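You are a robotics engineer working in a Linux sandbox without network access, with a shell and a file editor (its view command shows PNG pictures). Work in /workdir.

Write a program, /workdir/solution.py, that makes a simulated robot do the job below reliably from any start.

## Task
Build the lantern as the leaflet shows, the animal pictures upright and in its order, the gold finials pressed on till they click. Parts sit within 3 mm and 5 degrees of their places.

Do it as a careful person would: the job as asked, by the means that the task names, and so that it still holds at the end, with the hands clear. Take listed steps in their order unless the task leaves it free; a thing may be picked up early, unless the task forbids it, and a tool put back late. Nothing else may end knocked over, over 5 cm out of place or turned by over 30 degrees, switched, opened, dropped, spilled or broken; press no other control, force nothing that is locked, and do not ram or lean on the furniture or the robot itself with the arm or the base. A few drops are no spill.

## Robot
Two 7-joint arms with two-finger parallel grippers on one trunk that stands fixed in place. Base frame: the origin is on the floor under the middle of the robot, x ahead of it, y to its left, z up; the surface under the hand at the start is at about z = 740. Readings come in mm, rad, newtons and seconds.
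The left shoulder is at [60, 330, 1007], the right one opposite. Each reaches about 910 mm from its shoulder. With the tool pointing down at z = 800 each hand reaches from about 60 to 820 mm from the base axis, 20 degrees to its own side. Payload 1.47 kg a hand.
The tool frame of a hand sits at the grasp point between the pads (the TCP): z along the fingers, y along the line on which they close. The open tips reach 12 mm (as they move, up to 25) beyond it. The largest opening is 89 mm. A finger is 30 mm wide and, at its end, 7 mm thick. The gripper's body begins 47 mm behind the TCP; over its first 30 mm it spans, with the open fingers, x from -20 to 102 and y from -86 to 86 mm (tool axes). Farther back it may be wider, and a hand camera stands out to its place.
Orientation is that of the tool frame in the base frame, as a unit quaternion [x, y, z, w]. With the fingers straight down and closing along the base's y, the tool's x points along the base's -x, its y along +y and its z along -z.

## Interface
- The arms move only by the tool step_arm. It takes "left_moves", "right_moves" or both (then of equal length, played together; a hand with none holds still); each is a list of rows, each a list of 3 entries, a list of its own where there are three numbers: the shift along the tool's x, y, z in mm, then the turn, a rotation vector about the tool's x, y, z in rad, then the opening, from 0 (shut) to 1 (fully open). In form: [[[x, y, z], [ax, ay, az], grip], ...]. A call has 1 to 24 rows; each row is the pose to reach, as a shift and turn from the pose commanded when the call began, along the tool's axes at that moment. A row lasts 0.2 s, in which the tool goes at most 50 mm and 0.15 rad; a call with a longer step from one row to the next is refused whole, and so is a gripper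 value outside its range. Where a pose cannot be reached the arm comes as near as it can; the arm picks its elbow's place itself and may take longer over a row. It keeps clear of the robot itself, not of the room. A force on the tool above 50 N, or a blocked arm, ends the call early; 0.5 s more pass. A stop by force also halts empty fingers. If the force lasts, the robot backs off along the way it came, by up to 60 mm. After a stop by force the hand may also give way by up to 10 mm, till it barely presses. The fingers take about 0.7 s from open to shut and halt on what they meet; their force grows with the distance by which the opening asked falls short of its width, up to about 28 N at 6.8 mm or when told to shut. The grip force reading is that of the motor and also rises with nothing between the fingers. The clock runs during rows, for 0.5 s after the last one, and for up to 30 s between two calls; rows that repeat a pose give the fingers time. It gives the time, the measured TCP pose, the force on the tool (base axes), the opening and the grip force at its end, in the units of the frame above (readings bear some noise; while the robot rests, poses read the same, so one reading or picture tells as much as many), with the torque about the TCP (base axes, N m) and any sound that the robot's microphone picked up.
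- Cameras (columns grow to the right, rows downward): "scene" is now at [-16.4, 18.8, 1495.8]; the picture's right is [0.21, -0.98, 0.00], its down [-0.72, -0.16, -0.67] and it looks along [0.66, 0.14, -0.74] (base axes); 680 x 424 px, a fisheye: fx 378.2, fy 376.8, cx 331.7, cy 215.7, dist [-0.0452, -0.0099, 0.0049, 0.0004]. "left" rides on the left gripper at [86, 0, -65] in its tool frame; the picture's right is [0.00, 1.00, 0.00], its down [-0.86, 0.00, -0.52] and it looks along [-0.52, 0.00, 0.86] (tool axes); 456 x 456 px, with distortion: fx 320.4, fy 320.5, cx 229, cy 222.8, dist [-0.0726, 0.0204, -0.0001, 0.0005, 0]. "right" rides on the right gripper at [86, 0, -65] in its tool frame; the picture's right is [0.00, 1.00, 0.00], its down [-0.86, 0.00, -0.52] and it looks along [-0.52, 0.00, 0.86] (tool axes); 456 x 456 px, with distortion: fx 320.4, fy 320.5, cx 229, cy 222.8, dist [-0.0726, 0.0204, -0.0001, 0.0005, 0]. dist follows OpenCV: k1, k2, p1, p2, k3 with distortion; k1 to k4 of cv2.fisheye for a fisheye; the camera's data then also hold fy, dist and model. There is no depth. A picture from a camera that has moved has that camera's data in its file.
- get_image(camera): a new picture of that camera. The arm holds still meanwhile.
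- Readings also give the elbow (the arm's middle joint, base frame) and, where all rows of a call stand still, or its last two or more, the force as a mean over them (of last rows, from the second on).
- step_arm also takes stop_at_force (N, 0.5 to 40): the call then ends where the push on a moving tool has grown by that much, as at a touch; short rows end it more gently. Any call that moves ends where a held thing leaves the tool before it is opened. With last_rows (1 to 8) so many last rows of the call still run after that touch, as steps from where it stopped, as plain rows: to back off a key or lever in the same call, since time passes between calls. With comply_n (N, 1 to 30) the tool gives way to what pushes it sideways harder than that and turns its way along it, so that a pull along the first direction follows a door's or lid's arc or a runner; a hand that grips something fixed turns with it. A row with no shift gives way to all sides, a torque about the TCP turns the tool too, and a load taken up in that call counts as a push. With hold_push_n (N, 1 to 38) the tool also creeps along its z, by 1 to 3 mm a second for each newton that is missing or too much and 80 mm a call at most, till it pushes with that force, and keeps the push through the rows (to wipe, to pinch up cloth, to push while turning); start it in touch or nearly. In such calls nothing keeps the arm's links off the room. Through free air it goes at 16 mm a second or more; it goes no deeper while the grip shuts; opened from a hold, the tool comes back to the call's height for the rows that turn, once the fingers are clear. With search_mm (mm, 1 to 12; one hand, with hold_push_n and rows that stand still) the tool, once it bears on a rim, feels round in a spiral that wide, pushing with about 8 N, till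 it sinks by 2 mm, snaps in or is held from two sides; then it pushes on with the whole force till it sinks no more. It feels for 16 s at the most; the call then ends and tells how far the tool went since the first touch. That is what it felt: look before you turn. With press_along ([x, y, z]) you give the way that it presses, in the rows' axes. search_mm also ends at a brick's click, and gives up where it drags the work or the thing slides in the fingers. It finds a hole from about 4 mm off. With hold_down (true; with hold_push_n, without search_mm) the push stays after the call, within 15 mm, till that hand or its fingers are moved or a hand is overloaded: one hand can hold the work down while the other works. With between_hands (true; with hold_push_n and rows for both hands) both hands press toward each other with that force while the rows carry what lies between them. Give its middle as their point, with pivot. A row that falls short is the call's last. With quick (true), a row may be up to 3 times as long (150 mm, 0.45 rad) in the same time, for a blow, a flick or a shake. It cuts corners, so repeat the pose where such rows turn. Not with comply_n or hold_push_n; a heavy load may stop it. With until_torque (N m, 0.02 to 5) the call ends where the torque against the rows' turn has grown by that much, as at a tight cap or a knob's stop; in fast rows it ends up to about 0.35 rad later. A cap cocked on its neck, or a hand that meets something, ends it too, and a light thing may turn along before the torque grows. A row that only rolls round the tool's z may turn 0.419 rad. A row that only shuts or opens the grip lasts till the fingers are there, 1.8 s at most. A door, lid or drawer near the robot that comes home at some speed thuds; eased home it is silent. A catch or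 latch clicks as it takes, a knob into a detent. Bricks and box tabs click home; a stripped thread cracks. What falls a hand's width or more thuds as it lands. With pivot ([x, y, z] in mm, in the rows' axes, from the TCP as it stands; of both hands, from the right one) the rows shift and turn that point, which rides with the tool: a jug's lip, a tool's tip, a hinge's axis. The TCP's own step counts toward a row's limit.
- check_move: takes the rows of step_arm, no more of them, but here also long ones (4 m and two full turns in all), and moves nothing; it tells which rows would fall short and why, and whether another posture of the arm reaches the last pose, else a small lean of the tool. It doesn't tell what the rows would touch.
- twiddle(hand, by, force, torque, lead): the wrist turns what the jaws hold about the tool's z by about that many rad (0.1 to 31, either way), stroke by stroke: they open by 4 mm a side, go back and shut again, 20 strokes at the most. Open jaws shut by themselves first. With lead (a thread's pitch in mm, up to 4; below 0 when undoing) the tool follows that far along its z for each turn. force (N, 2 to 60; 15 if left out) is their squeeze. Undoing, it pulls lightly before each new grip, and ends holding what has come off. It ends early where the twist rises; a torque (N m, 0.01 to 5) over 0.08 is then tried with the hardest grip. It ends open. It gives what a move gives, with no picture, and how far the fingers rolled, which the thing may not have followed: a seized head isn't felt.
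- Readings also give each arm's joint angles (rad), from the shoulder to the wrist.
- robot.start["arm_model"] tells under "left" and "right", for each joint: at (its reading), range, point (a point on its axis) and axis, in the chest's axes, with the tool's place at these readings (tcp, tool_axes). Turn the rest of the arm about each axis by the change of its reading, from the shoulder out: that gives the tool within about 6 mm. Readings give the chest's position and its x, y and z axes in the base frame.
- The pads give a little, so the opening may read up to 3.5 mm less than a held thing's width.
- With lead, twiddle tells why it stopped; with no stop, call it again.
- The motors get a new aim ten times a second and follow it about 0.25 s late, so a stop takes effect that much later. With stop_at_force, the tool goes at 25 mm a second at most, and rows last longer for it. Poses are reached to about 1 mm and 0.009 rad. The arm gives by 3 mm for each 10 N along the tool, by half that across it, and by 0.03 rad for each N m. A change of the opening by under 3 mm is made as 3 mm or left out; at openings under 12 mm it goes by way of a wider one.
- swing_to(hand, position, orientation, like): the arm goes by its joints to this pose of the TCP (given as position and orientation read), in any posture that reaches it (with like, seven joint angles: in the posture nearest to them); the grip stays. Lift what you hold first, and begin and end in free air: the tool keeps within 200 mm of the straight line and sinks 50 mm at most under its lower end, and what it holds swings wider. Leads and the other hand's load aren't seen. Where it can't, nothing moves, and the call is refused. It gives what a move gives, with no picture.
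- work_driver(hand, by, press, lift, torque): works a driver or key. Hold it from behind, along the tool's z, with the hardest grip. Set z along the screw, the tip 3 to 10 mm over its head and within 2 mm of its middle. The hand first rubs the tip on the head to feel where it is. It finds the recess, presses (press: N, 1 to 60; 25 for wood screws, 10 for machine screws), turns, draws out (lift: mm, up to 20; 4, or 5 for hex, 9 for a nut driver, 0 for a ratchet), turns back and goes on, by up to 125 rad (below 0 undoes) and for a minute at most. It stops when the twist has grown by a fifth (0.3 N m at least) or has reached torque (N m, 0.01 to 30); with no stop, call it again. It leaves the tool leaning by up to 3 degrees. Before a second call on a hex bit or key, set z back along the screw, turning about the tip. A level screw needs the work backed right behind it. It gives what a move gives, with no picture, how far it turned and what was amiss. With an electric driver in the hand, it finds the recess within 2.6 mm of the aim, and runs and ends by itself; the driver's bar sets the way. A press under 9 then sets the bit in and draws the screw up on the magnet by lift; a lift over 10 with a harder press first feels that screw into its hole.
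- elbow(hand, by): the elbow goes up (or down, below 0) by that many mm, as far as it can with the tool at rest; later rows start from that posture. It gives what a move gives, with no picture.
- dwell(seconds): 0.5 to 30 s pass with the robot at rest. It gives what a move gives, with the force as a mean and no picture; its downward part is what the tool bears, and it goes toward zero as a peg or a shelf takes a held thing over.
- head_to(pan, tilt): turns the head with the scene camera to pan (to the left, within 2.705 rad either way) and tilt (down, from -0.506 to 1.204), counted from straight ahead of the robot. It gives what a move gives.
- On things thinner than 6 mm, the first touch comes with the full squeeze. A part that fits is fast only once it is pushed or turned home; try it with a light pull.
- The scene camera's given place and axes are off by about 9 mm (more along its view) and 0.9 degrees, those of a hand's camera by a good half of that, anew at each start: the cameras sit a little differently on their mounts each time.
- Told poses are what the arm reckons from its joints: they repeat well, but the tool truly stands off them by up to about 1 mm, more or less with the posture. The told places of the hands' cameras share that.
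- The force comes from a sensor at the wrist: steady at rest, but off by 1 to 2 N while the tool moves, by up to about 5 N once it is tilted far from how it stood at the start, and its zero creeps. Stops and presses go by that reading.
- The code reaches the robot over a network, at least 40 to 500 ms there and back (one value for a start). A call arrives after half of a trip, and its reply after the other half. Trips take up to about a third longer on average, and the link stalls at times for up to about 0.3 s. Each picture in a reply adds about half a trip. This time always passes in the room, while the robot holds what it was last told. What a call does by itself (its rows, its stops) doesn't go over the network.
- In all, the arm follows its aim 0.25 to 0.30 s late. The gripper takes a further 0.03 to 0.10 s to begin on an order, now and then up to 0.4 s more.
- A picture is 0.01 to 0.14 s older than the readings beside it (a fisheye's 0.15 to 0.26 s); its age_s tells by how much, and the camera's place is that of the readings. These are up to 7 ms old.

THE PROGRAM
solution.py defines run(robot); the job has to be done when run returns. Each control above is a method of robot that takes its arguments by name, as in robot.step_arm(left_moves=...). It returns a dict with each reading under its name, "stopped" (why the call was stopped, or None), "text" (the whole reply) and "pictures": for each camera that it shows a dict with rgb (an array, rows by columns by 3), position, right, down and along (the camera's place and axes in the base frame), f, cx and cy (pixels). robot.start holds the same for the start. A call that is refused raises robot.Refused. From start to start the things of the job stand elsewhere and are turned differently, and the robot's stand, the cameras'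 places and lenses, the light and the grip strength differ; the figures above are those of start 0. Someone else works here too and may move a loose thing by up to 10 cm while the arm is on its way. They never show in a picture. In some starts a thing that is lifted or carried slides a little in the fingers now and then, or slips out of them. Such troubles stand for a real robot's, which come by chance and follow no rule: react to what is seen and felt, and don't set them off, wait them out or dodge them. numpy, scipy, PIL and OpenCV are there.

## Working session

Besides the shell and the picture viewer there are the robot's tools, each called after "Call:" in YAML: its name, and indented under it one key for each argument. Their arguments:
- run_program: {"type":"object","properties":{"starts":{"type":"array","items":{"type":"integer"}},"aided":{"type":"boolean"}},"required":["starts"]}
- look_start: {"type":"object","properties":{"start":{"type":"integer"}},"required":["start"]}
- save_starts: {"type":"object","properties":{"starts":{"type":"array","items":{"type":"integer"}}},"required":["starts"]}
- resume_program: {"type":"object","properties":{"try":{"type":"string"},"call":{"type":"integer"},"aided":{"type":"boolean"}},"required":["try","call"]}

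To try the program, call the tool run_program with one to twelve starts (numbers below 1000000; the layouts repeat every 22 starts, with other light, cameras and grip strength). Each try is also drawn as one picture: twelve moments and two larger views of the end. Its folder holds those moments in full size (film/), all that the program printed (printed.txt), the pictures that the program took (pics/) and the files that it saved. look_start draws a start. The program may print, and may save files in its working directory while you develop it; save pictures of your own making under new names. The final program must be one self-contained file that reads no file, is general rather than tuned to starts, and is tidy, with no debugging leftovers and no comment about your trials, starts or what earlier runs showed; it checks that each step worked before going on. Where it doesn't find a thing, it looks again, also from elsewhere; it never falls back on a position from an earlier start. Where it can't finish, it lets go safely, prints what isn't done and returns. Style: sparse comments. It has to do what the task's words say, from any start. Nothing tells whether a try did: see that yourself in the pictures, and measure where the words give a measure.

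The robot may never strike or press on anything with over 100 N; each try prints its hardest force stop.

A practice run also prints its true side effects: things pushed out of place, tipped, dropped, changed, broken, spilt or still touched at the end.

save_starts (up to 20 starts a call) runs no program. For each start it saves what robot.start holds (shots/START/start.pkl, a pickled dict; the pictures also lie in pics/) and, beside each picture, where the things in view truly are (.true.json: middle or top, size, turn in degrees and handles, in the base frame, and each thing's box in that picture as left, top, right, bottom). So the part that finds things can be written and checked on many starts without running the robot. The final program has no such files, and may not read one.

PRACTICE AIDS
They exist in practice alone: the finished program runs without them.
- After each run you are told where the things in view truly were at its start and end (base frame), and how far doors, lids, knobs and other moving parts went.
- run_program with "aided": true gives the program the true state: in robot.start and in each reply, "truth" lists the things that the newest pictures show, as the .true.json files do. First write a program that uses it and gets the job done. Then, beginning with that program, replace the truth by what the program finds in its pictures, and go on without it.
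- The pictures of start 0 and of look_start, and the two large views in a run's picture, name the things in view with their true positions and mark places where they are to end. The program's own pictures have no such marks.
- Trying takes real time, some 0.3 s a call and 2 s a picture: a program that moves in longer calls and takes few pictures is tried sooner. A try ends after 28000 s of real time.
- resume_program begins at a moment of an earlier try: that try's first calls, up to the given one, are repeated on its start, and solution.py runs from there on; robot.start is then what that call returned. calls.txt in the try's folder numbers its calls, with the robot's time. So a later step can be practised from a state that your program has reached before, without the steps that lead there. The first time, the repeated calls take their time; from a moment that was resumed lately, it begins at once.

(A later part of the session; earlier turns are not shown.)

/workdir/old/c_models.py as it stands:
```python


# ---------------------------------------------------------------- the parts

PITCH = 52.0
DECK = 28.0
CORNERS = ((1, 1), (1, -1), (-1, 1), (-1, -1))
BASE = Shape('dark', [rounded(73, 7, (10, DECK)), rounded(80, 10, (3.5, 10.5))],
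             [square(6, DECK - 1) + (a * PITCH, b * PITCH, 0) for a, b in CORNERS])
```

View /workdir/pics/t.png

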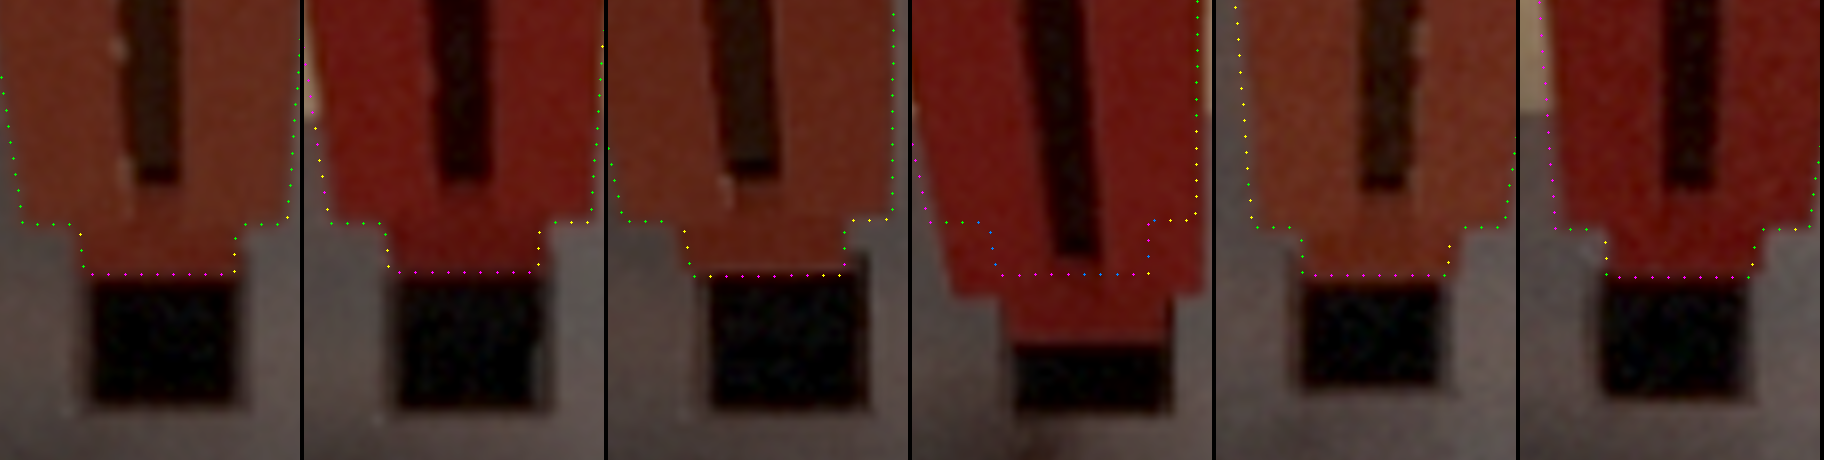

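```bash
cd /workdir && ls -la . stage && wc -l stage/*.py && cat mk.sh lg.sh && cat stage/a_geo.py stage/b_vision.py
```

```text
.:
total 114380
drwxr-xr-x  9 agent agent      4096 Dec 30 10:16 .
drwxr-xr-x 22 root  root       4096 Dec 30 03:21 ..
drwxr-xr-x  2 agent agent      4096 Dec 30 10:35 __pycache__
-rw-r--r--  1 agent agent      8688 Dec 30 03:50 a_core.py
-rw-r--r--  1 agent agent      4940 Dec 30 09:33 a_geo.py
-rw-r--r--  1 agent agent     14718 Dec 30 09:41 b_vision.py
-rw-r--r--  1 agent agent      9666 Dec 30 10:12 c_models.py
-rw-r--r--  1 agent agent     14951 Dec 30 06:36 cal.pkl
-rw-r--r--  1 agent agent       621 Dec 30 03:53 cal0.pkl
-rw-r--r--  1 agent agent     14985 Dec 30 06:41 cal2.pkl
-rw-r--r--  1 agent agent       579 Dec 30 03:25 cam.py
-rw-r--r--  1 agent agent      4963 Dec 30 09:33 d_arms.py
-rw-r--r--  1 agent agent      4763 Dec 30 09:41 dev.py
-rw-r--r--  1 agent agent      2124 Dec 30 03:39 e1.py
-rw-r--r--  1 agent agent      1721 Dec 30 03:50 e2.py
-rw-r--r--  1 agent agent      1165 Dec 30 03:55 e3.py
-rw-r--r--  1 agent agent      2069 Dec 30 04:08 e4.py
-rw-r--r--  1 agent agent      1745 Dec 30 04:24 e5.py
-rw-r--r--  1 agent agent      1847 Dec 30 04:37 e6.py
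-rw-r--r--  1 agent agent      2908 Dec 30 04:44 e7.py
-rw-r--r--  1 agent agent      1554 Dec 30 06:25 e8.py
-rw-r--r--  1 agent agent      5103 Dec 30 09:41 e_world.py
-rw-r--r--  1 agent agent      9951 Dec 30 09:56 f_plan.py
-rw-r--r--  1 agent agent       748 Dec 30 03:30 kin0.py
-rwxr-xr-x  1 agent agent       317 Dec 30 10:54 lg.sh
-rw-r--r--  1 agent agent      1778 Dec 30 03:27 lib0.py
-rwxr-xr-x  1 agent agent       238 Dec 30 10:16 mk.sh
-rw-r--r--  1 agent agent       777 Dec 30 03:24 montage.py
drwxr-xr-x  2 agent agent      4096 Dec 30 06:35 old
drwxr-xr-x  2 agent agent      4096 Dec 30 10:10 pics
drwxr-xr-x 58 agent agent      4096 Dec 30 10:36 runs
drwxr-xr-x 24 agent agent      4096 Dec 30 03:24 shots
-rw-r--r--  1 agent agent     76204 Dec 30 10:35 solution.py
drwxr-xr-x  2 agent agent      4096 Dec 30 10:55 stage
drwxr-xr-x  3 agent agent      4096 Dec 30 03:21 start0
-rw-r--r--  1 agent agent      1225 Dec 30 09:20 sumfind.py
-rw-r--r--  1 agent agent       947 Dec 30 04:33 t2.py
-rw-r--r--  1 agent agent       314 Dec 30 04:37 t3.py
-rw-r--r--  1 agent agent      1260 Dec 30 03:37 t_base.py
-rw-r--r--  1 agent agent      1341 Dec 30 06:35 t_cal.py
-rw-r--r--  1 agent agent      2183 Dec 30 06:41 t_col.py
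-rw-r--r--  1 agent agent      2509 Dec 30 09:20 t_find.py
-rw-r--r--  1 agent agent      3471 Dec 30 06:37 t_fing.py
-rw-r--r--  1 agent agent      3781 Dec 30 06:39 t_fing2.py
-rw-r--r--  1 agent agent       459 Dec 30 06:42 t_fix.py
-rw-r--r--  1 agent agent      1181 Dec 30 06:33 t_grip.py
-rw-r--r--  1 agent agent       271 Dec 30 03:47 t_leaf.py
-rw-r--r--  1 agent agent      2903 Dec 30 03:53 t_meas.py
-rw-r--r--  1 agent agent      1415 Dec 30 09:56 t_plan.py
-rw-r--r--  1 agent agent       584 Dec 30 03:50 t_q.py
-rw-r--r--  1 agent agent       520 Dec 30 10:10 t_rail.py
-rw-r--r--  1 agent agent       991 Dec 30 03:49 t_reach.py
-rw-r--r--  1 agent agent       883 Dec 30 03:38 t_rect.py
-rw-r--r--  1 agent agent       516 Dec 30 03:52 t_show.py
-rw-r--r--  1 agent agent       916 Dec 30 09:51 t_world.py
-rw-r--r--  1 agent agent 116631300 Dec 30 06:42 tones.pkl
-rw-r--r--  1 agent agent    105505 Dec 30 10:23 worlds.pkl
-rw-r--r--  1 agent agent      3248 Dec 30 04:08 x_util.py

stage:
total 120
drwxr-xr-x 2 agent agent  4096 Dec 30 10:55 .
drwxr-xr-x 9 agent agent  4096 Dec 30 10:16 ..
-rw-r--r-- 1 agent agent  5051 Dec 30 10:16 a_geo.py
-rw-r--r-- 1 agent agent 16903 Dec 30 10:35 b_vision.py
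-rw-r--r-- 1 agent agent  9754 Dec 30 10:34 c_models.py
-rw-r--r-- 1 agent agent  6526 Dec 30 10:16 d_arms.py
-rw-r--r-- 1 agent agent  5470 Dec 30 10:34 e_world.py
-rw-r--r-- 1 agent agent 10068 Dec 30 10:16 f_plan.py
-rw-r--r-- 1 agent agent 16467 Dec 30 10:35 g_job.py
-rw-r--r-- 1 agent agent  4103 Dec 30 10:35 rp.py
-rw-r--r-- 1 agent agent   271 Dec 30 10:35 t1.py
-rw-r--r-- 1 agent agent   433 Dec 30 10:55 t2.py
-rw-r--r-- 1 agent agent  5965 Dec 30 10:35 x_dev.py
  182 stage/a_geo.py
  338 stage/b_vision.py
  194 stage/c_models.py
  158 stage/d_arms.py
  107 stage/e_world.py
  191 stage/f_plan.py
  350 stage/g_job.py
   69 stage/rp.py
    6 stage/t1.py
    9 stage/t2.py
  104 stage/x_dev.py
 1708 total
#!/bin/bash
# ./mk.sh [dev]
cd /workdir/${SRC:-.}
cat a_geo.py b_vision.py c_models.py d_arms.py e_world.py f_plan.py g_job.py ${1:+x_dev.py} > /workdir/solution.py
python3 -m py_compile /workdir/solution.py && wc -l /workdir/solution.py
#!/bin/bash
# ./lg.sh RUN [from-pattern] [width]: log without calls
grep -v "^   [0-9]" runs/$1*/log.txt | sed -n "/${2:-table}/,\$p" | awk '/^ look/{l=$2; next} {sub(/^ /,""); print (l?"#"l" ":"") $0; l=""}' | sed -e 's/  */ /g; s/\[ /[/g; s/ \]/]/g; s/-0\. /0 /g; s/-0\.]/0]/g; s/ swell / sw /' | cut -c1-${3:-150}
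import re
from functools import lru_cache
from itertools import combinations, product

import cv2
import numpy as np
from scipy.spatial.transform import Rotation

TABLE = 740.0
FULL_GAP = 89.0
EX, EY, EZ = np.eye(3)
DOWN = np.diag([-1.0, 1.0, -1.0])
rad = np.radians


class Trouble(Exception):
    """A step did not work and may be tried again."""


class Lost(Trouble):
    """A part is not where it should be."""

    def __init__(self, part):
        super().__init__('it went astray')
        self.part = part


# ---------------------------------------------------------------- geometry

def vec(*v):
    return np.array(v, float)


def norm(v):
    return float(np.sqrt(np.dot(v, v)))


def unit(v):
    return np.asarray(v, float) / norm(v)


def cross(a, b):
    return vec(a[1] * b[2] - a[2] * b[1], a[2] * b[0] - a[0] * b[2], a[0] * b[1] - a[1] * b[0])


def rot(v):
    return cv2.Rodrigues(np.asarray(v, float))[0]


def rotvec(R):
    return Rotation.from_matrix(R).as_rotvec()


def wrap(a, period=2 * np.pi):
    return (a + period / 2) % period - period / 2


def angle(a, b):
    return float(np.arctan2(norm(cross(a, b)), np.dot(a, b)))


def align(a, b):
    """Rotation vector of the shortest turn that takes direction a to b."""
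    c = cross(a, b)
    return c / norm(c) * angle(a, b) if norm(c) > 1e-9 else np.zeros(3)


def heading(v):
    return float(np.arctan2(v[1], v[0]))


def pose(p=(0, 0, 0), R=None):
    T = np.eye(4)
    T[:3, 3] = p
    if R is not None:
        T[:3, :3] = R
    return T


def shift(x=0.0, y=0.0, z=0.0):
    return pose((x, y, z))


def turn(v):
    return pose(R=rot(v))


def level(p, yaw):
    return pose(p, rot(yaw * EZ))


def inv(T):
    return pose(-T[:3, :3].T @ T[:3, 3], T[:3, :3].T)


def apply(T, points):
    return np.asarray(points, float) @ T[:3, :3].T + T[:3, 3]


def pos(T):
    return T[:3, 3].copy()


def yaw_of(T):
    return heading(T[:3, 0])


def tilt_of(T):
    return angle(T[:3, 2], EZ)


def raised(T, dz):
    return shift(z=dz) @ T


def from_above(p, yaw, pitch=0.0, roll=0.0):
    """Tool pose with the camera side toward yaw; pitch > 0 lifts the camera side."""
    return pose(p, rot((yaw + np.pi) * EZ) @ DOWN @ rot(pitch * EY) @ rot(roll * EX))


def apart(A, B):
    return norm(pos(A) - pos(B)), norm(rotvec(A[:3, :3].T @ B[:3, :3]))


def between(A, B, step):
    """Poses on the straight way from A to B, at most `step` mm apart."""
    distance, bend = apart(A, B)
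    n = max(1, int(np.ceil(max(distance / step, bend / 0.12))))
    axis = rotvec(A[:3, :3].T @ B[:3, :3])
    return [pose(pos(A) + (pos(B) - pos(A)) * s, A[:3, :3] @ rot(axis * s)) for s in np.arange(1, n + 1) / n]


def spun(T, period, count):
    return [turn(period * k / count * EZ) @ T for k in range(count)]


def block(x, y, z):
    """Lowest and highest corner of a box; a single number stands for that far either way."""
    return np.array([(-s, s) if np.isscalar(s) else sorted(s) for s in (x, y, z)], float).T


def corners(b):
    return np.array([(x, y, z) for x in b[:, 0] for y in b[:, 1] for z in b[:, 2]])


def skin(blocks, spacing):
    """Points spread over the faces of boxes."""
    points = []
    for low, high in blocks:
        step = max(spacing, (high - low).max() / 10)
        grid = np.stack(np.meshgrid(*[np.linspace(a, b, int(np.ceil((b - a) / step)) + 1)
                                      for a, b in zip(low, high)]), -1).reshape(-1, 3)
        points.append(grid[((grid == low) | (grid == high)).any(1)])
    return np.vstack(points)


class Boxes:
    """Boxes in the room, given as groups of (blocks, pose)."""

    def __init__(self, groups):
        items = [(b, T) for blocks, T in groups for b in blocks]
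        self.axes = np.array([T[:3, :3] for _, T in items]).reshape(-1, 3, 3)
        self.middle = np.array([apply(T, b.mean(0)) for b, T in items]).reshape(-1, 1, 3)
        self.half = np.array([(b[1] - b[0]) / 2 for b, _ in items]).reshape(-1, 1, 3)

    def distances(self, points, which=slice(None)):
        out = np.abs((points - self.middle[which]) @ self.axes[which]) - self.half[which]
        return np.sqrt((np.maximum(out, 0) ** 2).sum(-1)) + np.minimum(out.max(-1), 0)

    def gaps(self, points, radii=0.0, enough=40.0):
        """For each box its distance from the balls around the points, counted up to `enough`."""
        middle = (points.min(0) + points.max(0)) / 2
        near = self.distances(middle)[:, 0] < norm(points.max(0) - middle) + np.max(radii) + enough
        return np.r_[np.minimum((self.distances(points, near) - radii).min(1), enough), enough]

    def cut(self, origin, points, grow=1.0):
        """Which of the lines from origin to the points meet a box."""
        start = (origin - self.middle) @ self.axes
        step = (points - origin) @ self.axes + 1e-9
        a, b = (-self.half - grow - start) / step, (self.half + grow - start) / step
        enter, leave = np.minimum(a, b).max(-1), np.maximum(a, b).min(-1)
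        return ((enter < leave) & (enter < 1) & (enter > 0)).any(0)


# ---------------------------------------------------------------- pictures

class View:
    """A picture and the pose of its camera: a told pose and a correction to it."""

    def __init__(self, picture, told, camera, hands):
        self.rgb = np.asarray(picture['rgb'], np.float32)
        self.told, self.camera, self.hands = told, camera, hands
        self.focal = vec(picture['f'], picture.get('fy', picture['f']))
        self.centre = vec(picture['cx'], picture['cy'])
        self.dist = np.r_[picture.get('dist', []), np.zeros(5)][:5]
        self.fisheye = picture.get('model') == 'fisheye'
        self.size = self.rgb.shape[1::-1]
        self.channels = {}
        logs = np.log(cv2.GaussianBlur(self.rgb, (0, 0), 0.7) + 6).transpose(2, 0, 1)
        self.tones = np.stack([logs[0] - logs[1], logs[1] - logs[2], logs.mean(0)], -1)
        self.tones -= camera.wood_tone(self.tones[::3, ::3].reshape(-1, 3))
        light = self.tones[..., 2]
        self.tones[..., 1] += 0.12 * np.maximum(light, -0.8) + 0.3 * np.clip(light - 0.25, 0, 0.4)

    @property
    def T(self):
        return self.told @ self.camera.fix

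    def pixels(self, P):
        """Pixels of points given in the camera's frame."""
        xy = P[:, :2] / np.maximum(P[:, 2:], 1.0)
        r2 = (xy ** 2).sum(1, keepdims=True) + 1e-12
        k = self.dist
        if self.fisheye:
            t2 = np.arctan(np.sqrt(r2)) ** 2
            xy = xy * np.sqrt(t2 / r2) * (1 + t2 * (k[0] + t2 * (k[1] + t2 * (k[2] + t2 * k[3]))))
        else:
            r2 = np.minimum(r2, 1.5)
            xy = (xy * (1 + r2 * (k[0] + r2 * (k[1] + r2 * k[4])) + 2 * (k[2] * xy[:, 1:] + k[3] * xy[:, :1]))
                  + r2 * vec(k[3], k[2]))
        return xy * self.focal + self.centre

    def project(self, points):
        return self.pixels(apply(inv(self.T), np.reshape(points, (-1, 3))))

    def on_level(self, uv, z):
        """Where the pixels' rays meet the height z."""
        K = np.array([[self.focal[0], 0, self.centre[0]], [0, self.focal[1], self.centre[1]], [0, 0, 1]])
        uv = np.array(uv, float).reshape(-1, 1, 2)
        xy = cv2.fisheye.undistortPoints(uv, K, self.dist[:4]) if self.fisheye else cv2.undistortPoints(uv, K, self.dist)
        rays = np.c_[xy.reshape(-1, 2), np.ones(len(uv))] @ self.T[:3, :3].T
        return pos(self.T) + rays * (z - self.T[2, 3]) / np.minimum(rays[:, 2:], -1e-3)

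    def inside(self, uv, margin=0):
        return ((uv >= margin) & (uv <= np.array(self.size) - 1 - margin)).all(-1)

    def paint(self, solids):
        """Mask of convex solids, each given by its corners in the camera's frame."""
        canvas = np.zeros(self.size[::-1], np.uint8)
        for P in solids:
            P = P[P[:, 2] > 5]
            if len(P) > 3:
                outline = cv2.convexHull(np.clip(self.pixels(P) * 8, -3e4, 3e4).astype(np.int32))
                cv2.fillConvexPoly(canvas, outline, 1, shift=3)
        return canvas

    def clear(self, groups, z):
        """Mask of the pixels that see down to the height z past the hands and the groups of (blocks, pose)."""
        width, height = (n // 4 for n in self.size)
        uv = np.stack(np.meshgrid(np.arange(width), np.arange(height)), -1) * 4 + 1.5
        hidden = Boxes(self.hands + groups).cut(pos(self.T), self.on_level(uv, z), 3.0)
        return cv2.resize(np.float32(~hidden).reshape(height, width), self.size, interpolation=cv2.INTER_NEAREST)

    def channel(self, colour):
        """A picture that is near 1 on things of that colour and near 0 on the table."""
        if colour not in self.channels:
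            self.channels[colour] = np.float32(COLOURS[colour](*self.tones.transpose(2, 0, 1)))
        return self.channels[colour]


class Camera:
    """What has been learnt about a camera: how it sits on its mount and how it sees the table's wood."""

    def __init__(self):
        self.fix = np.eye(4)
        self.wood = vec(0.28, 0.46, 4.5)
        self.settled = False

    def wood_tone(self, tones):
        spread = vec(0.07, 0.12, 1.0) if self.settled else vec(0.17, 0.24, 0.9)
        wooden = (np.abs(tones - self.wood) < spread).all(1)
        if wooden.mean() < 0.06:
            return self.wood
        tone = np.median(tones[wooden], 0)
        if not self.settled:
            self.wood, self.settled = tone, True
        return tone


class Shape:
    """Convex solids whose outline is looked for, with the rims of holes in them and the creases round their tops."""

    def __init__(self, colour, solids, blocks, rims=(), creases=()):
        self.colour, self.blocks = colour, blocks
        groups = [np.asarray(g, float) for g in (*solids, *rims, *creases)]
        self.points = np.vstack(groups)
        ends = np.cumsum([0] + [len(g) for g in groups])
        index = [np.arange(a, b) for a, b in zip(ends, ends[1:])]
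        self.solids, marks = index[:len(solids)], index[len(solids):]
        self.rims, self.creases = marks[:len(rims)], marks[len(rims):]
        self.middle = (self.points.min(0) + self.points.max(0)) / 2


def lathe(profile, sides=32):
    t = (np.arange(sides) + 0.5) * 2 * np.pi / sides
    return np.vstack([np.c_[r * np.cos(t), r * np.sin(t), np.full(sides, z)] for r, z in profile])


def square(half, z):
    return np.array([(half, half, z), (-half, half, z), (-half, -half, z), (half, -half, z)], float)


def rounded(half, radius, levels):
    t = np.linspace(0, np.pi / 2, 6)
    arc = np.c_[np.cos(t), np.sin(t)] * radius + half - radius
    ring = np.vstack([arc * s for s in ((1, 1), (-1, 1), (-1, -1), (1, -1))])
    return np.vstack([np.c_[ring, np.full(len(ring), z)] for z in levels])


def along_loop(view, P, loop, spacing):
    """Evenly spaced points of a closed loop: their two corners, blend and outward pixel normal."""
    uv = view.pixels(P[loop])
    edge = np.roll(uv, -1, 0) - uv
    length = np.hypot(*edge.T) + 1e-9
    ends = np.cumsum(length)
    count = int(min(ends[-1] / spacing, 600))
    at = (np.arange(count) + 0.5) * ends[-1] / max(count, 1)
    k = np.searchsorted(ends, at)
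    part = 1 - (ends[k] - at) / length[k]
    a, b = loop[k], np.roll(loop, -1)[k]
    blend = part * P[a, 2] / (part * P[a, 2] + (1 - part) * P[b, 2])
    side = np.sign((uv[:, 0] * edge[:, 1] - uv[:, 1] * edge[:, 0]).sum())
    return a, b, blend, side * np.c_[edge[k, 1], -edge[k, 0]] / length[k, None]


def find_edges(image, uv, normal, reach):
    """Where along each normal the image falls most steeply, and by how much."""
    steps = np.arange(-reach - 1.5, reach + 1.6, 0.5)
    side = np.c_[-normal[:, 1], normal[:, 0]]
    profile = 0
    for k in (-1, 0, 1):
        at = ((uv + k * side)[:, None] + normal[:, None] * steps[None, :, None]).astype(np.float32)
        profile = profile + cv2.remap(image, at[..., 0], at[..., 1], cv2.INTER_CUBIC,
                                      borderMode=cv2.BORDER_REPLICATE) / 3
    fall, steps = profile[:, :-4] - profile[:, 4:], steps[2:-2]
    if fall.ndim == 3:
        fall = 2 * np.linalg.norm(fall, axis=2)
    peak = (fall[:, 1:-1] >= fall[:, :-2]) & (fall[:, 1:-1] >= fall[:, 2:])
    k = np.argmax(peak * fall[:, 1:-1] * np.exp(-0.5 * (steps[1:-1] / reach) ** 2), 1) + 1
    rows = np.arange(len(uv))
    a, b, c = fall[rows, k - 1], fall[rows, k], fall[rows, k + 1]
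    return steps[k] + 0.25 * np.clip((a - c) / np.minimum(a - 2 * b + c, -1e-6), -1, 1), b * peak[rows, k - 1]


class Sight:
    """A shape as one view should show it, among things (shape, pose) that may hide its edges.

    From close by the creases count too, and a long edge counts no more than a short one.
    """

    def __init__(self, view, shape, others=(), close=False):
        self.view, self.shape, self.close = view, shape, close
        self.screens = Boxes(view.hands + [(s.blocks, T) for s, T in others])
        self.alike = Boxes([(s.blocks, T) for s, T in others if s.colour == shape.colour])

    def loops(self, P):
        """Each loop of corners with its sort and the picture in which it shows."""
        view, shape = self.view, self.shape
        for sort, loops, image in (('outline', shape.solids, view.channel(shape.colour)),
                                   ('rim', shape.rims, view.channel('hole')),
                                   ('crease', shape.creases * self.close, view.tones)):
            for loop in loops:
                if P[loop, 2].min() > 5:
                    yield sort, loop, image

    def measure(self, M, reach):
        """Find the edges near where they lie when the shape's pose in the camera's frame is M."""
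        view, shape = self.view, self.shape
        P = apply(M, shape.points)
        found = [np.zeros((0, 8))]
        for sort, loop, image in self.loops(P):
            outer, rest = sort == 'outline', [P[s] for s in shape.solids if s is not loop]
            if outer:
                loop = loop[cv2.convexHull(np.float32(P[loop, :2] / P[loop, 2:]), returnPoints=False).ravel()]
            a, b, blend, normal = along_loop(view, P, loop, 2.0)
            points = P[a] + (P[b] - P[a]) * blend[:, None]
            uv = view.pixels(points)
            keep = np.flatnonzero(view.inside(uv, 5))
            if sort != 'rim':
                own = view.paint(rest if outer else rest[:1])
                for out in (0.0, 2.0 if outer else 4.0):
                    u, v = np.rint(uv[keep] + out * normal[keep]).astype(int).T
                    keep = keep[own[v, u] != outer]
            hidden = self.screens.cut(pos(view.T), apply(view.T, points[keep]))
            keep = keep[~(hidden | outer & self.alike.cut(pos(view.T), apply(view.T, 5 * points[keep])))]
            if len(keep):
                offset, strength = find_edges(image, uv[keep], normal[keep], reach)
                place = (uv[keep] * normal[keep]).sum(1) + offset
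                found.append(np.c_[a[keep], b[keep], blend[keep], normal[keep], place, strength,
                                   np.full(len(keep), outer)])
        found = np.vstack(found)
        first, second = found[:, :2].T.astype(int)
        a, b = shape.points[first], shape.points[second]
        self.points, self.normal, self.place = a + (b - a) * found[:, 2:3], found[:, 3:5], found[:, 5]
        self.outer = found[:, 7]
        self.share = np.minimum(1, 8 / np.bincount(first)[first]) if self.close else np.ones(len(found))
        self.weight = np.clip((found[:, 6] - 0.06) / 0.14, 0, 1) * (0.5 + 0.5 * self.outer)

    def errors(self, M):
        return (self.view.pixels(apply(M, self.points)) * self.normal).sum(1) - self.place

    def evidence(self, M, shifts):
        """For each shift of the pose M, how plainly the edges that run across the picture then show."""
        self.measure(M, 2)
        weight = self.share * self.normal[:, 1] ** 2
        if not len(weight):
            return np.zeros(len(shifts))
        P = apply(M, self.points) + shifts[:, None]
        uv = self.view.pixels(P.reshape(-1, 3)).reshape(len(shifts), -1, 2)

        def fall(image):
            a, b = (cv2.remap(image, np.float32(uv + k * self.normal), None, cv2.INTER_LINEAR) for k in (-1, 1))
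            return a - b

        step = np.linalg.norm(fall(self.view.tones), axis=2)
        colour = above(fall(self.view.channel(self.shape.colour)) * (2 * self.outer - 1))
        step, colour = step / (step + 0.15), colour / (colour + 0.3)
        shown = np.where(self.outer, colour * (0.5 + step), step + colour)
        return (shown * self.view.inside(uv, 2)) @ weight


class Fit:
    """Adjusts x, zero beforehand give or take sigma, till the sights lie on the pictures' edges.

    poses(x) gives for each sight its shape's pose in the camera's frame. Blur may swell its outline a little.
    """

    def __init__(self, sights, poses, sigma, reach, start=()):
        n, shapes = len(sigma), list(dict.fromkeys(s.shape for s in sights))
        sigma = np.r_[sigma, np.full(len(shapes), 0.3)]
        x = np.zeros(len(sigma))
        x[:len(start)] = start / sigma[:len(start)]

        def errors(y):
            y = y * sigma
            return np.concatenate([s.errors(M) + y[n + shapes.index(s.shape)] * s.outer
                                   for s, M in zip(sights, poses(y[:n]))])

        for reach in [r for r in (30, 22, 15, 10, 7, 5, 3, 2, 2) if r <= reach + 1]:
            for sight, M in zip(sights, poses((x * sigma)[:n])):
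                sight.measure(M, reach)
            weight, share = np.hstack([(s.weight, s.share) for s in sights])
            e = errors(x)
            J = np.column_stack([(errors(x + 0.01 * d) - e) / 0.01 for d in np.eye(len(x))])
            dx = np.zeros(len(x))
            for scale in (0.7 * reach, 0.4 * reach, 0.25 * reach, 0.25 * reach):
                w = weight * share / (1 + ((e + J @ dx) / scale) ** 2) ** 2
                H = J.T @ (J * w[:, None]) + np.eye(len(x))
                dx = -np.linalg.solve(H, J.T @ (w * e) + x)
            x += dx
        self.x, self.swell = (x * sigma)[:n], (x * sigma)[n]
        self.spread = (np.sqrt(np.diag(np.linalg.inv(H))) * sigma)[:n]
        good = (np.abs(e + J @ dx) < 1.2) & (weight > 0.1)
        self.count = int(good.sum())
        self.score = good @ share / max(share.sum(), 12)


def nudge(x):
    return pose(x[:3], rot(x[3:6]))


class Search:
    """Looks over a whole view, at a coarse scale, for a shape in one of its resting poses."""

    def __init__(self, view, shape, rests, groups):
        self.view, self.shape, self.rests = view, shape, rests
        outline = apply(rests[0], shape.points)
        self.width, self.height = norm(np.ptp(outline, axis=0)), apply(rests[0], shape.middle)[2]
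        pixels = self.width * view.focal[0] / max(1.2 * (view.T[2, 3] - self.height), 60)
        self.shrink = int(np.clip(np.ceil(pixels / 75), 1, 8))
        clear = view.clear(groups, outline[:, 2].max())
        self.image, self.clear = (cv2.resize(i, None, fx=1 / self.shrink, fy=1 / self.shrink, interpolation=cv2.INTER_AREA)
                                  for i in (np.minimum(view.channel(shape.colour), 1) * clear, clear))

    def correlate(self, T, span):
        """Slide T over its level, by up to span pixels, to where the shape stands out most.

        Gives by how much it stands out, the share of it that is in view and the pose.
        """
        P = apply(inv(self.view.T) @ T, self.shape.points)
        uv = (self.view.pixels(P) + 0.5) / self.shrink - 0.5
        ring = int(np.clip(np.ptp(uv, axis=0).min() / 6, 2, 4))
        low = np.floor(uv.min(0)).astype(int) - ring - 1
        size = np.ceil(uv.max(0)).astype(int) + ring + 2 - low
        if size.max() > 300 or P[:, 2].min() < 20:
            return 0.0, 0.0, T
        inner = np.zeros(size[::-1], np.uint8)
        for solid in self.shape.solids:
            cv2.fillConvexPoly(inner, cv2.convexHull(np.rint((uv[solid] - low) * 8).astype(np.int32)), 1, shift=3)
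        outer = cv2.dilate(inner, np.ones((2 * ring + 1,) * 2, np.uint8)) - inner
        inner -= cv2.erode(inner, np.ones((2 * ring + 3,) * 2, np.uint8))
        move = np.array([[1, 0, span - low[0]], [0, 1, span - low[1]]], float)
        windows = [cv2.warpAffine(i, move, tuple(int(n) for n in size + 2 * span)) for i in (self.image, self.clear)]
        (around, rim), (within, share) = ([cv2.matchTemplate(w, np.float32(mask) / max(int(mask.sum()), 1), cv2.TM_CCORR)
                                           for w in windows] for mask in (outer, inner))
        _, contrast, _, (u, v) = cv2.minMaxLoc(within / np.maximum(share, 0.6) - around / np.maximum(rim, 0.2))
        middle = apply(T, self.shape.middle)
        there = self.view.on_level(self.view.project(middle) + (vec(u, v) - span) * self.shrink, middle[2])[0]
        return contrast, float(share[v, u]), shift(*(there - middle)) @ T

    def candidates(self, allowed):
        v, u = np.nonzero(cv2.blur(self.image, (2, 2)) > 0.35)
        if not len(u):
            return []
        seeds = self.view.on_level((np.c_[u, v] + 0.5) * self.shrink - 0.5, self.height)
        seeds = seeds[allowed(seeds)]
        _, cell, counts = np.unique(np.floor(seeds[:, :2] / (0.5 * self.width + 15)) @ (1, 1000), False, True, True)
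        found = []
        for k in np.argsort(-counts)[:40]:
            seed = seeds[cell == k].mean(0)
            span = int(0.4 * self.width * self.view.focal[0] / self.shrink / norm(seed - pos(self.view.T))) + 3
            for reach in (span, span // 3 + 2):
                contrast, _, T = max((self.correlate(shift(*(seed - apply(rest, self.shape.middle))[:2]) @ rest, reach)
                                      for rest in self.rests), key=lambda c: c[0])
                seed = apply(T, self.shape.middle)
                if contrast < 0.1 or not allowed(seed[None])[0]:
                    break
            else:
                found.append((contrast, T))
        return found
```

```bash
cd /workdir && cat stage/c_models.py stage/d_arms.py
```

```text
# ---------------------------------------------------------------- the parts

def above(x):
    return np.maximum(x, 0)


def toward(rg, gb, hue, start=0.0, width=0.1):
    """How far tones lie from `start` of the way to a hue, less what lies off to its side."""
    size = norm(hue)
    along, aside = (rg * hue[0] + gb * hue[1]) / size, np.abs(rg * hue[1] - gb * hue[0]) / size
    return ((along - 2.5 * above(aside - width)) / size - start) / (1 - start)


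# Each takes red over green, green over blue and lightness, as logarithms less those of the table.
COLOURS = {
    'dark': lambda rg, gb, light: (1 - np.exp(light)) / 0.55,
    'hole': lambda rg, gb, light: -light,
    'stain': lambda rg, gb, light: above(toward(rg, gb, (-0.02, -0.33), 0.1, 0.2) - above(-gb - 0.5) / 0.2),
    'paper': lambda rg, gb, light: above(np.minimum(toward(rg, gb, (-0.18, -0.18), 0.25), 1) - above(-rg - 0.3) / 0.12
                                         - above(-light - 0.2) / 0.3),
    'sky': lambda rg, gb, light: above(toward(rg, gb, (-0.55, -0.53), 0.5)),
    'wax': lambda rg, gb, light: above(-rg / 0.15 - above(-rg - 0.25) / 0.07 - above(-gb - 0.3) / 0.15
                                       - above(-light - 0.45) / 0.3),
    'red': lambda rg, gb, light: above(rg - 0.4 * above(gb) - 0.08) / 0.55,
    'gold': lambda rg, gb, light: above(toward(rg, gb, (0.08, 0.7), 0.1, 0.15)),
    'green': lambda rg, gb, light: above(toward(rg, gb, (-0.62, -0.1), 0.15, 0.2)),
    'rabbit': lambda rg, gb, light: above(toward(rg, gb, (-0.01, 0.38), 0.1, 0.06)),
    'cat': lambda rg, gb, light: above(toward(rg, gb, (0.28, 0.45), 0.1, 0.08)),
    'dog': lambda rg, gb, light: above(toward(rg, gb, (-0.38, -0.78), 0.45)),
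    'bear': lambda rg, gb, light: above(toward(rg, gb, (0.14, -0.62), 0.4)),
}

PITCH = 52.0
DECK = 28.0
CORNERS = ((1, 1), (1, -1), (-1, 1), (-1, -1))
BASE = Shape('dark', [rounded(73.2, 7.3, (10, 27.2)), rounded(79.9, 10.4, (3.3, 10.1))],
             [block(73, 73, (0, DECK)), block(80, 80, (0, 11))],
             [square(6, 26.4) + (a * PITCH, b * PITCH, 0) for a, b in CORNERS])
CANDLE = Shape('wax', [lathe([(19, 0), (19, 48)])], [block(18, 18, (0, 48)), block(5, 5, (48, 75))])
POST = Shape('red', [corners(block(9, 9, (17, 136))), corners(block(5.6, 5.6, (0, 17))),
                     lathe([(4, 136), (4, 155), (2, 158)], 16)],
             [block(9, 9, (17, 136)), block(5.6, 5.6, (0, 17)), block(4, 4, (136, 158))],
             creases=[square(9, 136)])
SHEET = block(47, 1.5, (0, 96))
PANES = {name: Shape(name, [corners(SHEET)], [SHEET], creases=[square(1, 96) * (47, 1.5, 1)])
         for name in ('rabbit', 'dog', 'cat', 'bear')}
BARS = [block(42, 6, (0, 22)), block(47, 1.5, (0, 22))]
RAIL = Shape('red', [corners(b) for b in BARS], BARS)
FRAME = Shape('stain', [rounded(66, 7, (0, 10))],
              [block(66, (s * 36, s * 66), (0, 10)) for s in (1, -1)] +
              [block((s * 36, s * 66), 36, (0, 10)) for s in (1, -1)],
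              [lathe([(5.5, 9)], 16) + (a * PITCH, b * PITCH, 0) for a, b in CORNERS])
FINIAL = Shape('gold', [lathe([(9, 0), (9, 17.5), (7.5, 19.5), (5, 22.5), (1.5, 25)])], [block(9, 9, (0, 25))])
ROOF = Shape('green', [np.vstack([square(42, 9), square(42, 12), square(27, 19)]),
                       np.vstack([square(27, 19), square(17, 29)]), np.vstack([square(17, 29), square(11, 38)])],
             [block(35, 35, (0, 9)), block(42, 42, (9, 16)), block(30, 30, (16, 23)), block(20, 20, (23, 33)),
              block(13, 13, (33, 38)), block(10, 10, (38, 61))])

POST_SPACING = 50.0
PANE_SPACING = 120.0
POST_ROW = Shape('red', [POST.points[s] + (k * POST_SPACING, 0, 0) for k in (-1.5, -0.5, 0.5, 1.5) for s in POST.solids[::2]],
                 [block(84, 9, (0, 158))])


def plain(colour, *blocks):
    return Shape(colour, [corners(b) for b in blocks], blocks)


LEAFLET = plain('paper', block((0, 3), 210, (0, 299)))
CARTON = Shape('red', [corners(block(149, 93, (0, 55)))], [block(156, 100, (0, 60)), block(178, 115, (0, 12))])
PAD = plain('sky', block(155, 106, (0, 10)))
RACK = plain(None, block(108, 25, (0, 26)))
STAND = plain(None, block(118, 25, (0, 20)))
REST = plain(None, block(45, 45, (0, 16)))


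def pinch(low, pitch, x=0.0, y=0.0):
    """Tool pose over a standing part, with the fingertips down to the height `low` at (x, y)."""
    height = low + 13 * abs(np.sin(rad(pitch))) + 10 * np.cos(rad(pitch))
    return from_above((x, y, height), 0, rad(pitch)) @ shift(z=-15)


def pinches(low, pitches, cost=0.0, x=0.0, y=0.0):
    return [(cost + abs(p) / 12 + (p < 0), pinch(low, p, x, y)) for p in pitches]


def across(radius, at, pitches):
    """Grips from above on a round part that lies with its x axis up."""
    return [(cost, pose((-radius, 0, at), rot(np.pi / 2 * EY)) @ turn(a * EZ) @ grip)
            for cost, grip in pinches(2.5, pitches) for a in (0, np.pi)]


def slant(radius, at):
    """A grip that suits a round part both lying with its x axis up and standing."""
    return from_above((1.5 - radius, 0, at), 0, rad(-30)) @ shift(15, 0, -25)


class Kind:
    """A sort of part. Its places are poses on the base; it meets its neighbours `entry` mm above them.

    `askew` holds the turns, about its own axes, that the closing jaws may give it.
    """

    def __init__(self, shape, places, sides, rests, grips, width, opening, entry, askew=()):
        self.shape, self.places, self.rests = shape, places, rests
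        self.turns = spun(np.eye(4), 2 * np.pi, sides)
        self.grips = sorted(grips, key=lambda g: g[0])
        self.width, self.opening, self.entry = width, opening, entry
        self.release = min(opening, width + 11)
        self.askew = [(0.0, np.eye(4))] + [(2 + norm(a) / 6, shift(*shape.middle) @ turn(rad(a)) @ shift(*-shape.middle))
                                           for a in sorted(askew, key=norm)]


def standing(z, period, count):
    return spun(shift(z=TABLE + z), period, count)


def lying(radius):
    return spun(shift(z=TABLE + radius) @ turn(-np.pi / 2 * EY), 2 * np.pi, 12)


def on_corners(z):
    return [shift(a * PITCH, b * PITCH, z) for a, b in CORNERS]


def on_sides(z):
    """Front, right, back and left."""
    return spun(level((-PITCH, 0, z), np.pi / 2), 2 * np.pi, 4)


PANE_GRIPS = (pinches(60, (0, 15, -15)) + pinches(66, (15, 25), 1, 12) + pinches(68, (-15,), 1.5, -15) +
              pinches(62, (0, -10), 1.5, 10) + pinches(72, (-15,), 2, 20) + pinches(62, (-45,), 0, 33) +
              pinches(70, (-30,), 2.5, 32) + pinches(74, (-30,), 5, 42) + pinches(76, (-10,), 5, 14))
KINDS = {
    'candle': Kind(CANDLE, [shift(z=10)], 12, standing(0, 1, 1), pinches(24, (0, 15, -15, 30)), 38, 62, 18),
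    'post': Kind(POST, on_corners(11), 4, standing(9, np.pi / 2, 3),
                 pinches(97, (0, 15, -15, 25)) + pinches(110, (15, -15, 25, -25), 1.5), 18, 32, 17),
    **{name: Kind(PANES[name], [place], 2, standing(6, np.pi, 12), PANE_GRIPS, 3, 28, 141)
       for name, place in zip(('rabbit', 'dog', 'cat', 'bear'), on_sides(DECK))},
    'rail': Kind(RAIL, on_sides(124), 2, standing(0, np.pi, 12), pinches(3.5, (0, 15, -15, 25, -25, 35)), 12, 30, 45,
                 [(a, 0, 0) for a in (12, -12, 22, -22)]),
    'frame': Kind(FRAME, [shift(z=147)], 4, standing(16, np.pi / 2, 6),
                  pinches(1, (0,), y=51) + pinches(1, (0,), y=-51), 30, 52, 22),
    'finial': Kind(FINIAL, on_corners(157), 8, lying(9),
                   across(9, 10, (0, 15, -15, 30)) + [(0.0, slant(9, 11)), (1.5, slant(9, 13.5))], 17.5, 34, 12,
                   [(a, 0, b) for a in (0, 25, -25) for b in (0, 10, -10) if a or b]),
    'roof': Kind(ROOF, [shift(z=148)], 4, standing(0, np.pi / 2, 6),
                 [(cost + a / 45, turn(rad(a) * EZ) @ g) for cost, g in pinches(40, (0, 15, -15, 25)) for a in (0, 45)],
                 20, 44, 9),
}

MOUNT = pose((86, 0, -65), rot(rad(-31.15) * EY) @ rot(rad(90) * EZ))


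def reach_of_tips(gap):
    return 25 - 0.003 * max(gap - 24, 0) ** 2


def finger_blocks(gap):
    tip, half = reach_of_tips(gap), gap / 2
    outer = 50 - 0.11 * gap
    links = ((15, 0, 7, 0, 12), (15, 0, 12, 12, 40), (13, 3, 23, 38, 54), (11, 6, 36, 47, 66), (11, 6, outer, 57, 82))
    return [block(x, (s * (half + a), s * (half + b)), (tip - c, tip - d)) for s in (1, -1) for x, a, b, c, d in links]


def finger_plate(half, end, radius, faces):
    t = np.linspace(0, np.pi / 2, 5)
    arc = np.c_[half - radius + radius * np.cos(t), end - radius + radius * np.sin(t)]
    ring = np.vstack([arc, arc * (-1, 1), [(half, end - 30), (-half, end - 30)]])
    return np.vstack([np.c_[ring[:, 0], np.full(len(ring), y), ring[:, 1]] for y in faces])


PLATES = [finger_plate(14.5, 10.85, 3.3, (44.7, 46.6)), finger_plate(15.6, 12.0, 3.9, (46.6, 51.6))]
OPEN_TIPS = Shape('dark', PLATES + [p * (1, -1, 1) for p in PLATES], [])
KNUCKLES = [block(30, 90, (-40, -12)), block(30, (53.5, 90), (-40, 0)), block(30, (-53.5, -90), (-40, 0))]
BODY = [block(27, 52, (-90, -46)), block(38, 52, (-190, -90)), block((-60, -32), 16, (-120, -82)),
        block((68, 104), 15, (-100, -60)), block((30, 80), 9, (-135, -88))]


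def hand_blocks(gap):
    return finger_blocks(gap) + BODY


@lru_cache(None)
def hand_points(gap, spacing):
    """Points on the hand, and how much room each wants."""
    t = np.linspace(0, np.pi / 2, 4)
    arc = np.r_[np.c_[11.6 + 4 * np.cos(t), 4 * np.sin(t) - 4], [(0, 0), (6, 0), (15.6, -8)]]
    tips = np.array([(a * x, b * (gap / 2 + y), reach_of_tips(gap) + z)
                     for x, z in arc for y in (0, 3.5, 7) for a, b in CORNERS])
    rest = skin([b for b in finger_blocks(gap) if b[1, 2] < reach_of_tips(gap)] + BODY, spacing)
    return np.vstack([tips, rest]), np.r_[np.zeros(len(tips)), np.full(len(rest), 2.0)]


# ---------------------------------------------------------------- arms

class Chain:
    """Forward and inverse kinematics of one arm."""

    def __init__(self, model, chest):
        self.at = np.array(model['at'])
        self.low, self.high = np.array(model['range']).T
        self.points = np.array(model['point']) + chest
        self.axes = np.array([unit(a) for a in model['axis']])
        self.tool = pose(np.array(model['tcp']) + chest, rot(rotvec(np.array(model['tool_axes']).T)))
        self.shoulder = self.points[0]
        self.hand = np.sign(self.axes[0][2])

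    def forward(self, q):
        R, t = np.eye(3), np.zeros(3)
        points, axes = np.empty((7, 3)), np.empty((7, 3))
        for i in range(7):
            points[i], axes[i] = R @ self.points[i] + t, R @ self.axes[i]
            R = R @ rot(self.axes[i] * (q[i] - self.at[i]))
            t = points[i] - R @ self.points[i]
        return pose(t, R) @ self.tool, points, axes

    def solve(self, T, q, steps=25):
        """Joint angles for T with the elbow up, the last joint unbounded; None if out of reach."""
        q = np.array(q, float)
        for i in range(steps):
            now, points, axes = self.forward(q)
            e = np.r_[(pos(T) - pos(now)) / 300, cv2.Rodrigues(T[:3, :3] @ now[:3, :3].T)[0].ravel()]
            if norm(e) < 1e-3 and i > 1:
                return q
            J = np.vstack([np.cross(axes, pos(now) - points).T / 300, axes.T])
            back = J.T @ np.linalg.inv(J @ J.T + 1e-4 * np.eye(6))
            relax = np.zeros(7)
            relax[2] = -0.5 * q[2] * (i < 8)
            dq = back @ (e - J @ relax) + relax
            q += dq * min(1.0, 0.6 / (np.abs(dq).max() + 1e-9))
            q[:6] = np.clip(q[:6], self.low[:6] + 0.03, self.high[:6] - 0.03)
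            q[3] = max(q[3], 0.62)
        return None

    def posture(self, T):
        """The usual posture for T, or None."""
        out = pos(T) - 250 * T[:3, 2] - self.shoulder
        if norm(out) > 730:
            return None
        q = vec(self.hand * heading(out), 0.3, 0, 1.6, 0, 1.25, 0)
        now = self.forward(q)[0]
        q[6] = -self.hand * wrap(heading(rot(-align(-EZ, T[:3, 2])) @ T[:3, 0]) - yaw_of(now))
        q = self.solve(T, q)
        if q is None or abs(wrap(q[6])) > self.high[6] - 0.12:
            return None
        return np.r_[q[:6], wrap(q[6])]


class Arm:
    """One arm, and the part that it holds: `grip` is the tool's pose in the part's frame."""

    def __init__(self, bot, name):
        start = bot.robot.start
        self.bot, self.name = bot, name
        self.chain = Chain(start['arm_model'][name], np.array(start['chest position']))
        self.part, self.grip, self.width = None, None, 0.0
        self.read(start)
        self.aim = self.at
        self.opening = min(FULL_GAP, self.gap)

    def read(self, reply):
        self.at = pose(reply[self.name + '_position'],
                       Rotation.from_quat(reply[self.name + '_orientation']).as_matrix())
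        self.q = np.array(reply[self.name + '_joint angles'])
        self.gap = reply[self.name + '_finger_gap']
        self.force = np.array(reply[self.name + '_force'])
        if self.part:
            self.part.T = self.at @ inv(self.grip)

    def check_hold(self):
        if self.part and self.gap < self.width / 2:
            part, self.part, self.aim = self.part, None, self.at
            raise Lost(part)

    def send(self, poses, **options):
        """One step_arm call through absolute poses; tells why it stopped, if it did."""
        steps = [inv(self.aim) @ T for T in poses]
        grip = float(np.clip(self.opening / FULL_GAP, 0, 1))
        rows = [[pos(S).tolist(), rotvec(S[:3, :3]).tolist(), grip] for S in steps]
        stopped = self.bot.call('step_arm', **{self.name + '_moves': rows}, **options)['stopped']
        self.aim = poses[-1] if options and not stopped else self.at
        return stopped

    def move(self, goal, step=40.0, within=2.0):
        for _ in range(3):
            poses = between(self.aim, goal, step)
            for k in range(0, len(poses), 24):
                stopped = self.send(poses[k:k + 24])
                if stopped:
                    raise Trouble('the %s arm was stopped: %s' % (self.name, stopped))
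            distance, bend = apart(self.at, goal)
            if distance < within and bend < 0.015:
                return
        if distance > 4 or bend > 0.04:
            raise Trouble('the %s arm fell %.0f mm short' % (self.name, distance))

    def feel(self, goal, force, step):
        """Go toward the goal till something pushes back; tells whether it did."""
        poses, before = between(self.aim, goal, step), self.force
        for k in range(0, len(poses), 24):
            if self.send(poses[k:k + 24], stop_at_force=force) or self.force[2] - before[2] > force:
                return True
        return False

    def withdraw(self, way):
        """Shift the tool by a vector, slowly at first."""
        goal = shift(*way) @ self.at
        self.send([shift(*(way * k ** 2 / 64)) @ self.aim for k in range(1, 9)])
        if apart(self.at, goal)[0] > 4:
            self.move(goal)

    def swing(self, T, q):
        stopped = self.bot.call('swing_to', hand=self.name, position=pos(T).tolist(), like=q.tolist(),
                                orientation=Rotation.from_matrix(T[:3, :3]).as_quat().tolist())['stopped']
        self.aim = self.at if stopped else T
        if stopped:
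            raise Trouble('the %s arm was stopped: %s' % (self.name, stopped))

    def jaws(self, opening):
        if opening != self.opening:
            self.opening = opening
            self.send([self.aim])

    def let_go(self, opening):
        self.part = None
        self.jaws(opening)


class Bot:
    def __init__(self, robot):
        self.robot = robot
        self.arms = Arm(self, 'left'), Arm(self, 'right')
        self.clicks = 0

    def other(self, arm):
        return self.arms[arm is self.arms[0]]

    def call(self, name, **arguments):
        try:
            reply = getattr(self.robot, name)(**arguments)
        except self.robot.Refused as refusal:
            raise Trouble('%s was refused: %s' % (name, refusal)) from None
        self.clicks += len(re.findall(r'heard:.*(?:snap|click)', reply['text']))
        if 'left_position' in reply:
            for arm in self.arms:
                arm.read(reply)
            for arm in self.arms:
                arm.check_hold()
        return reply
```

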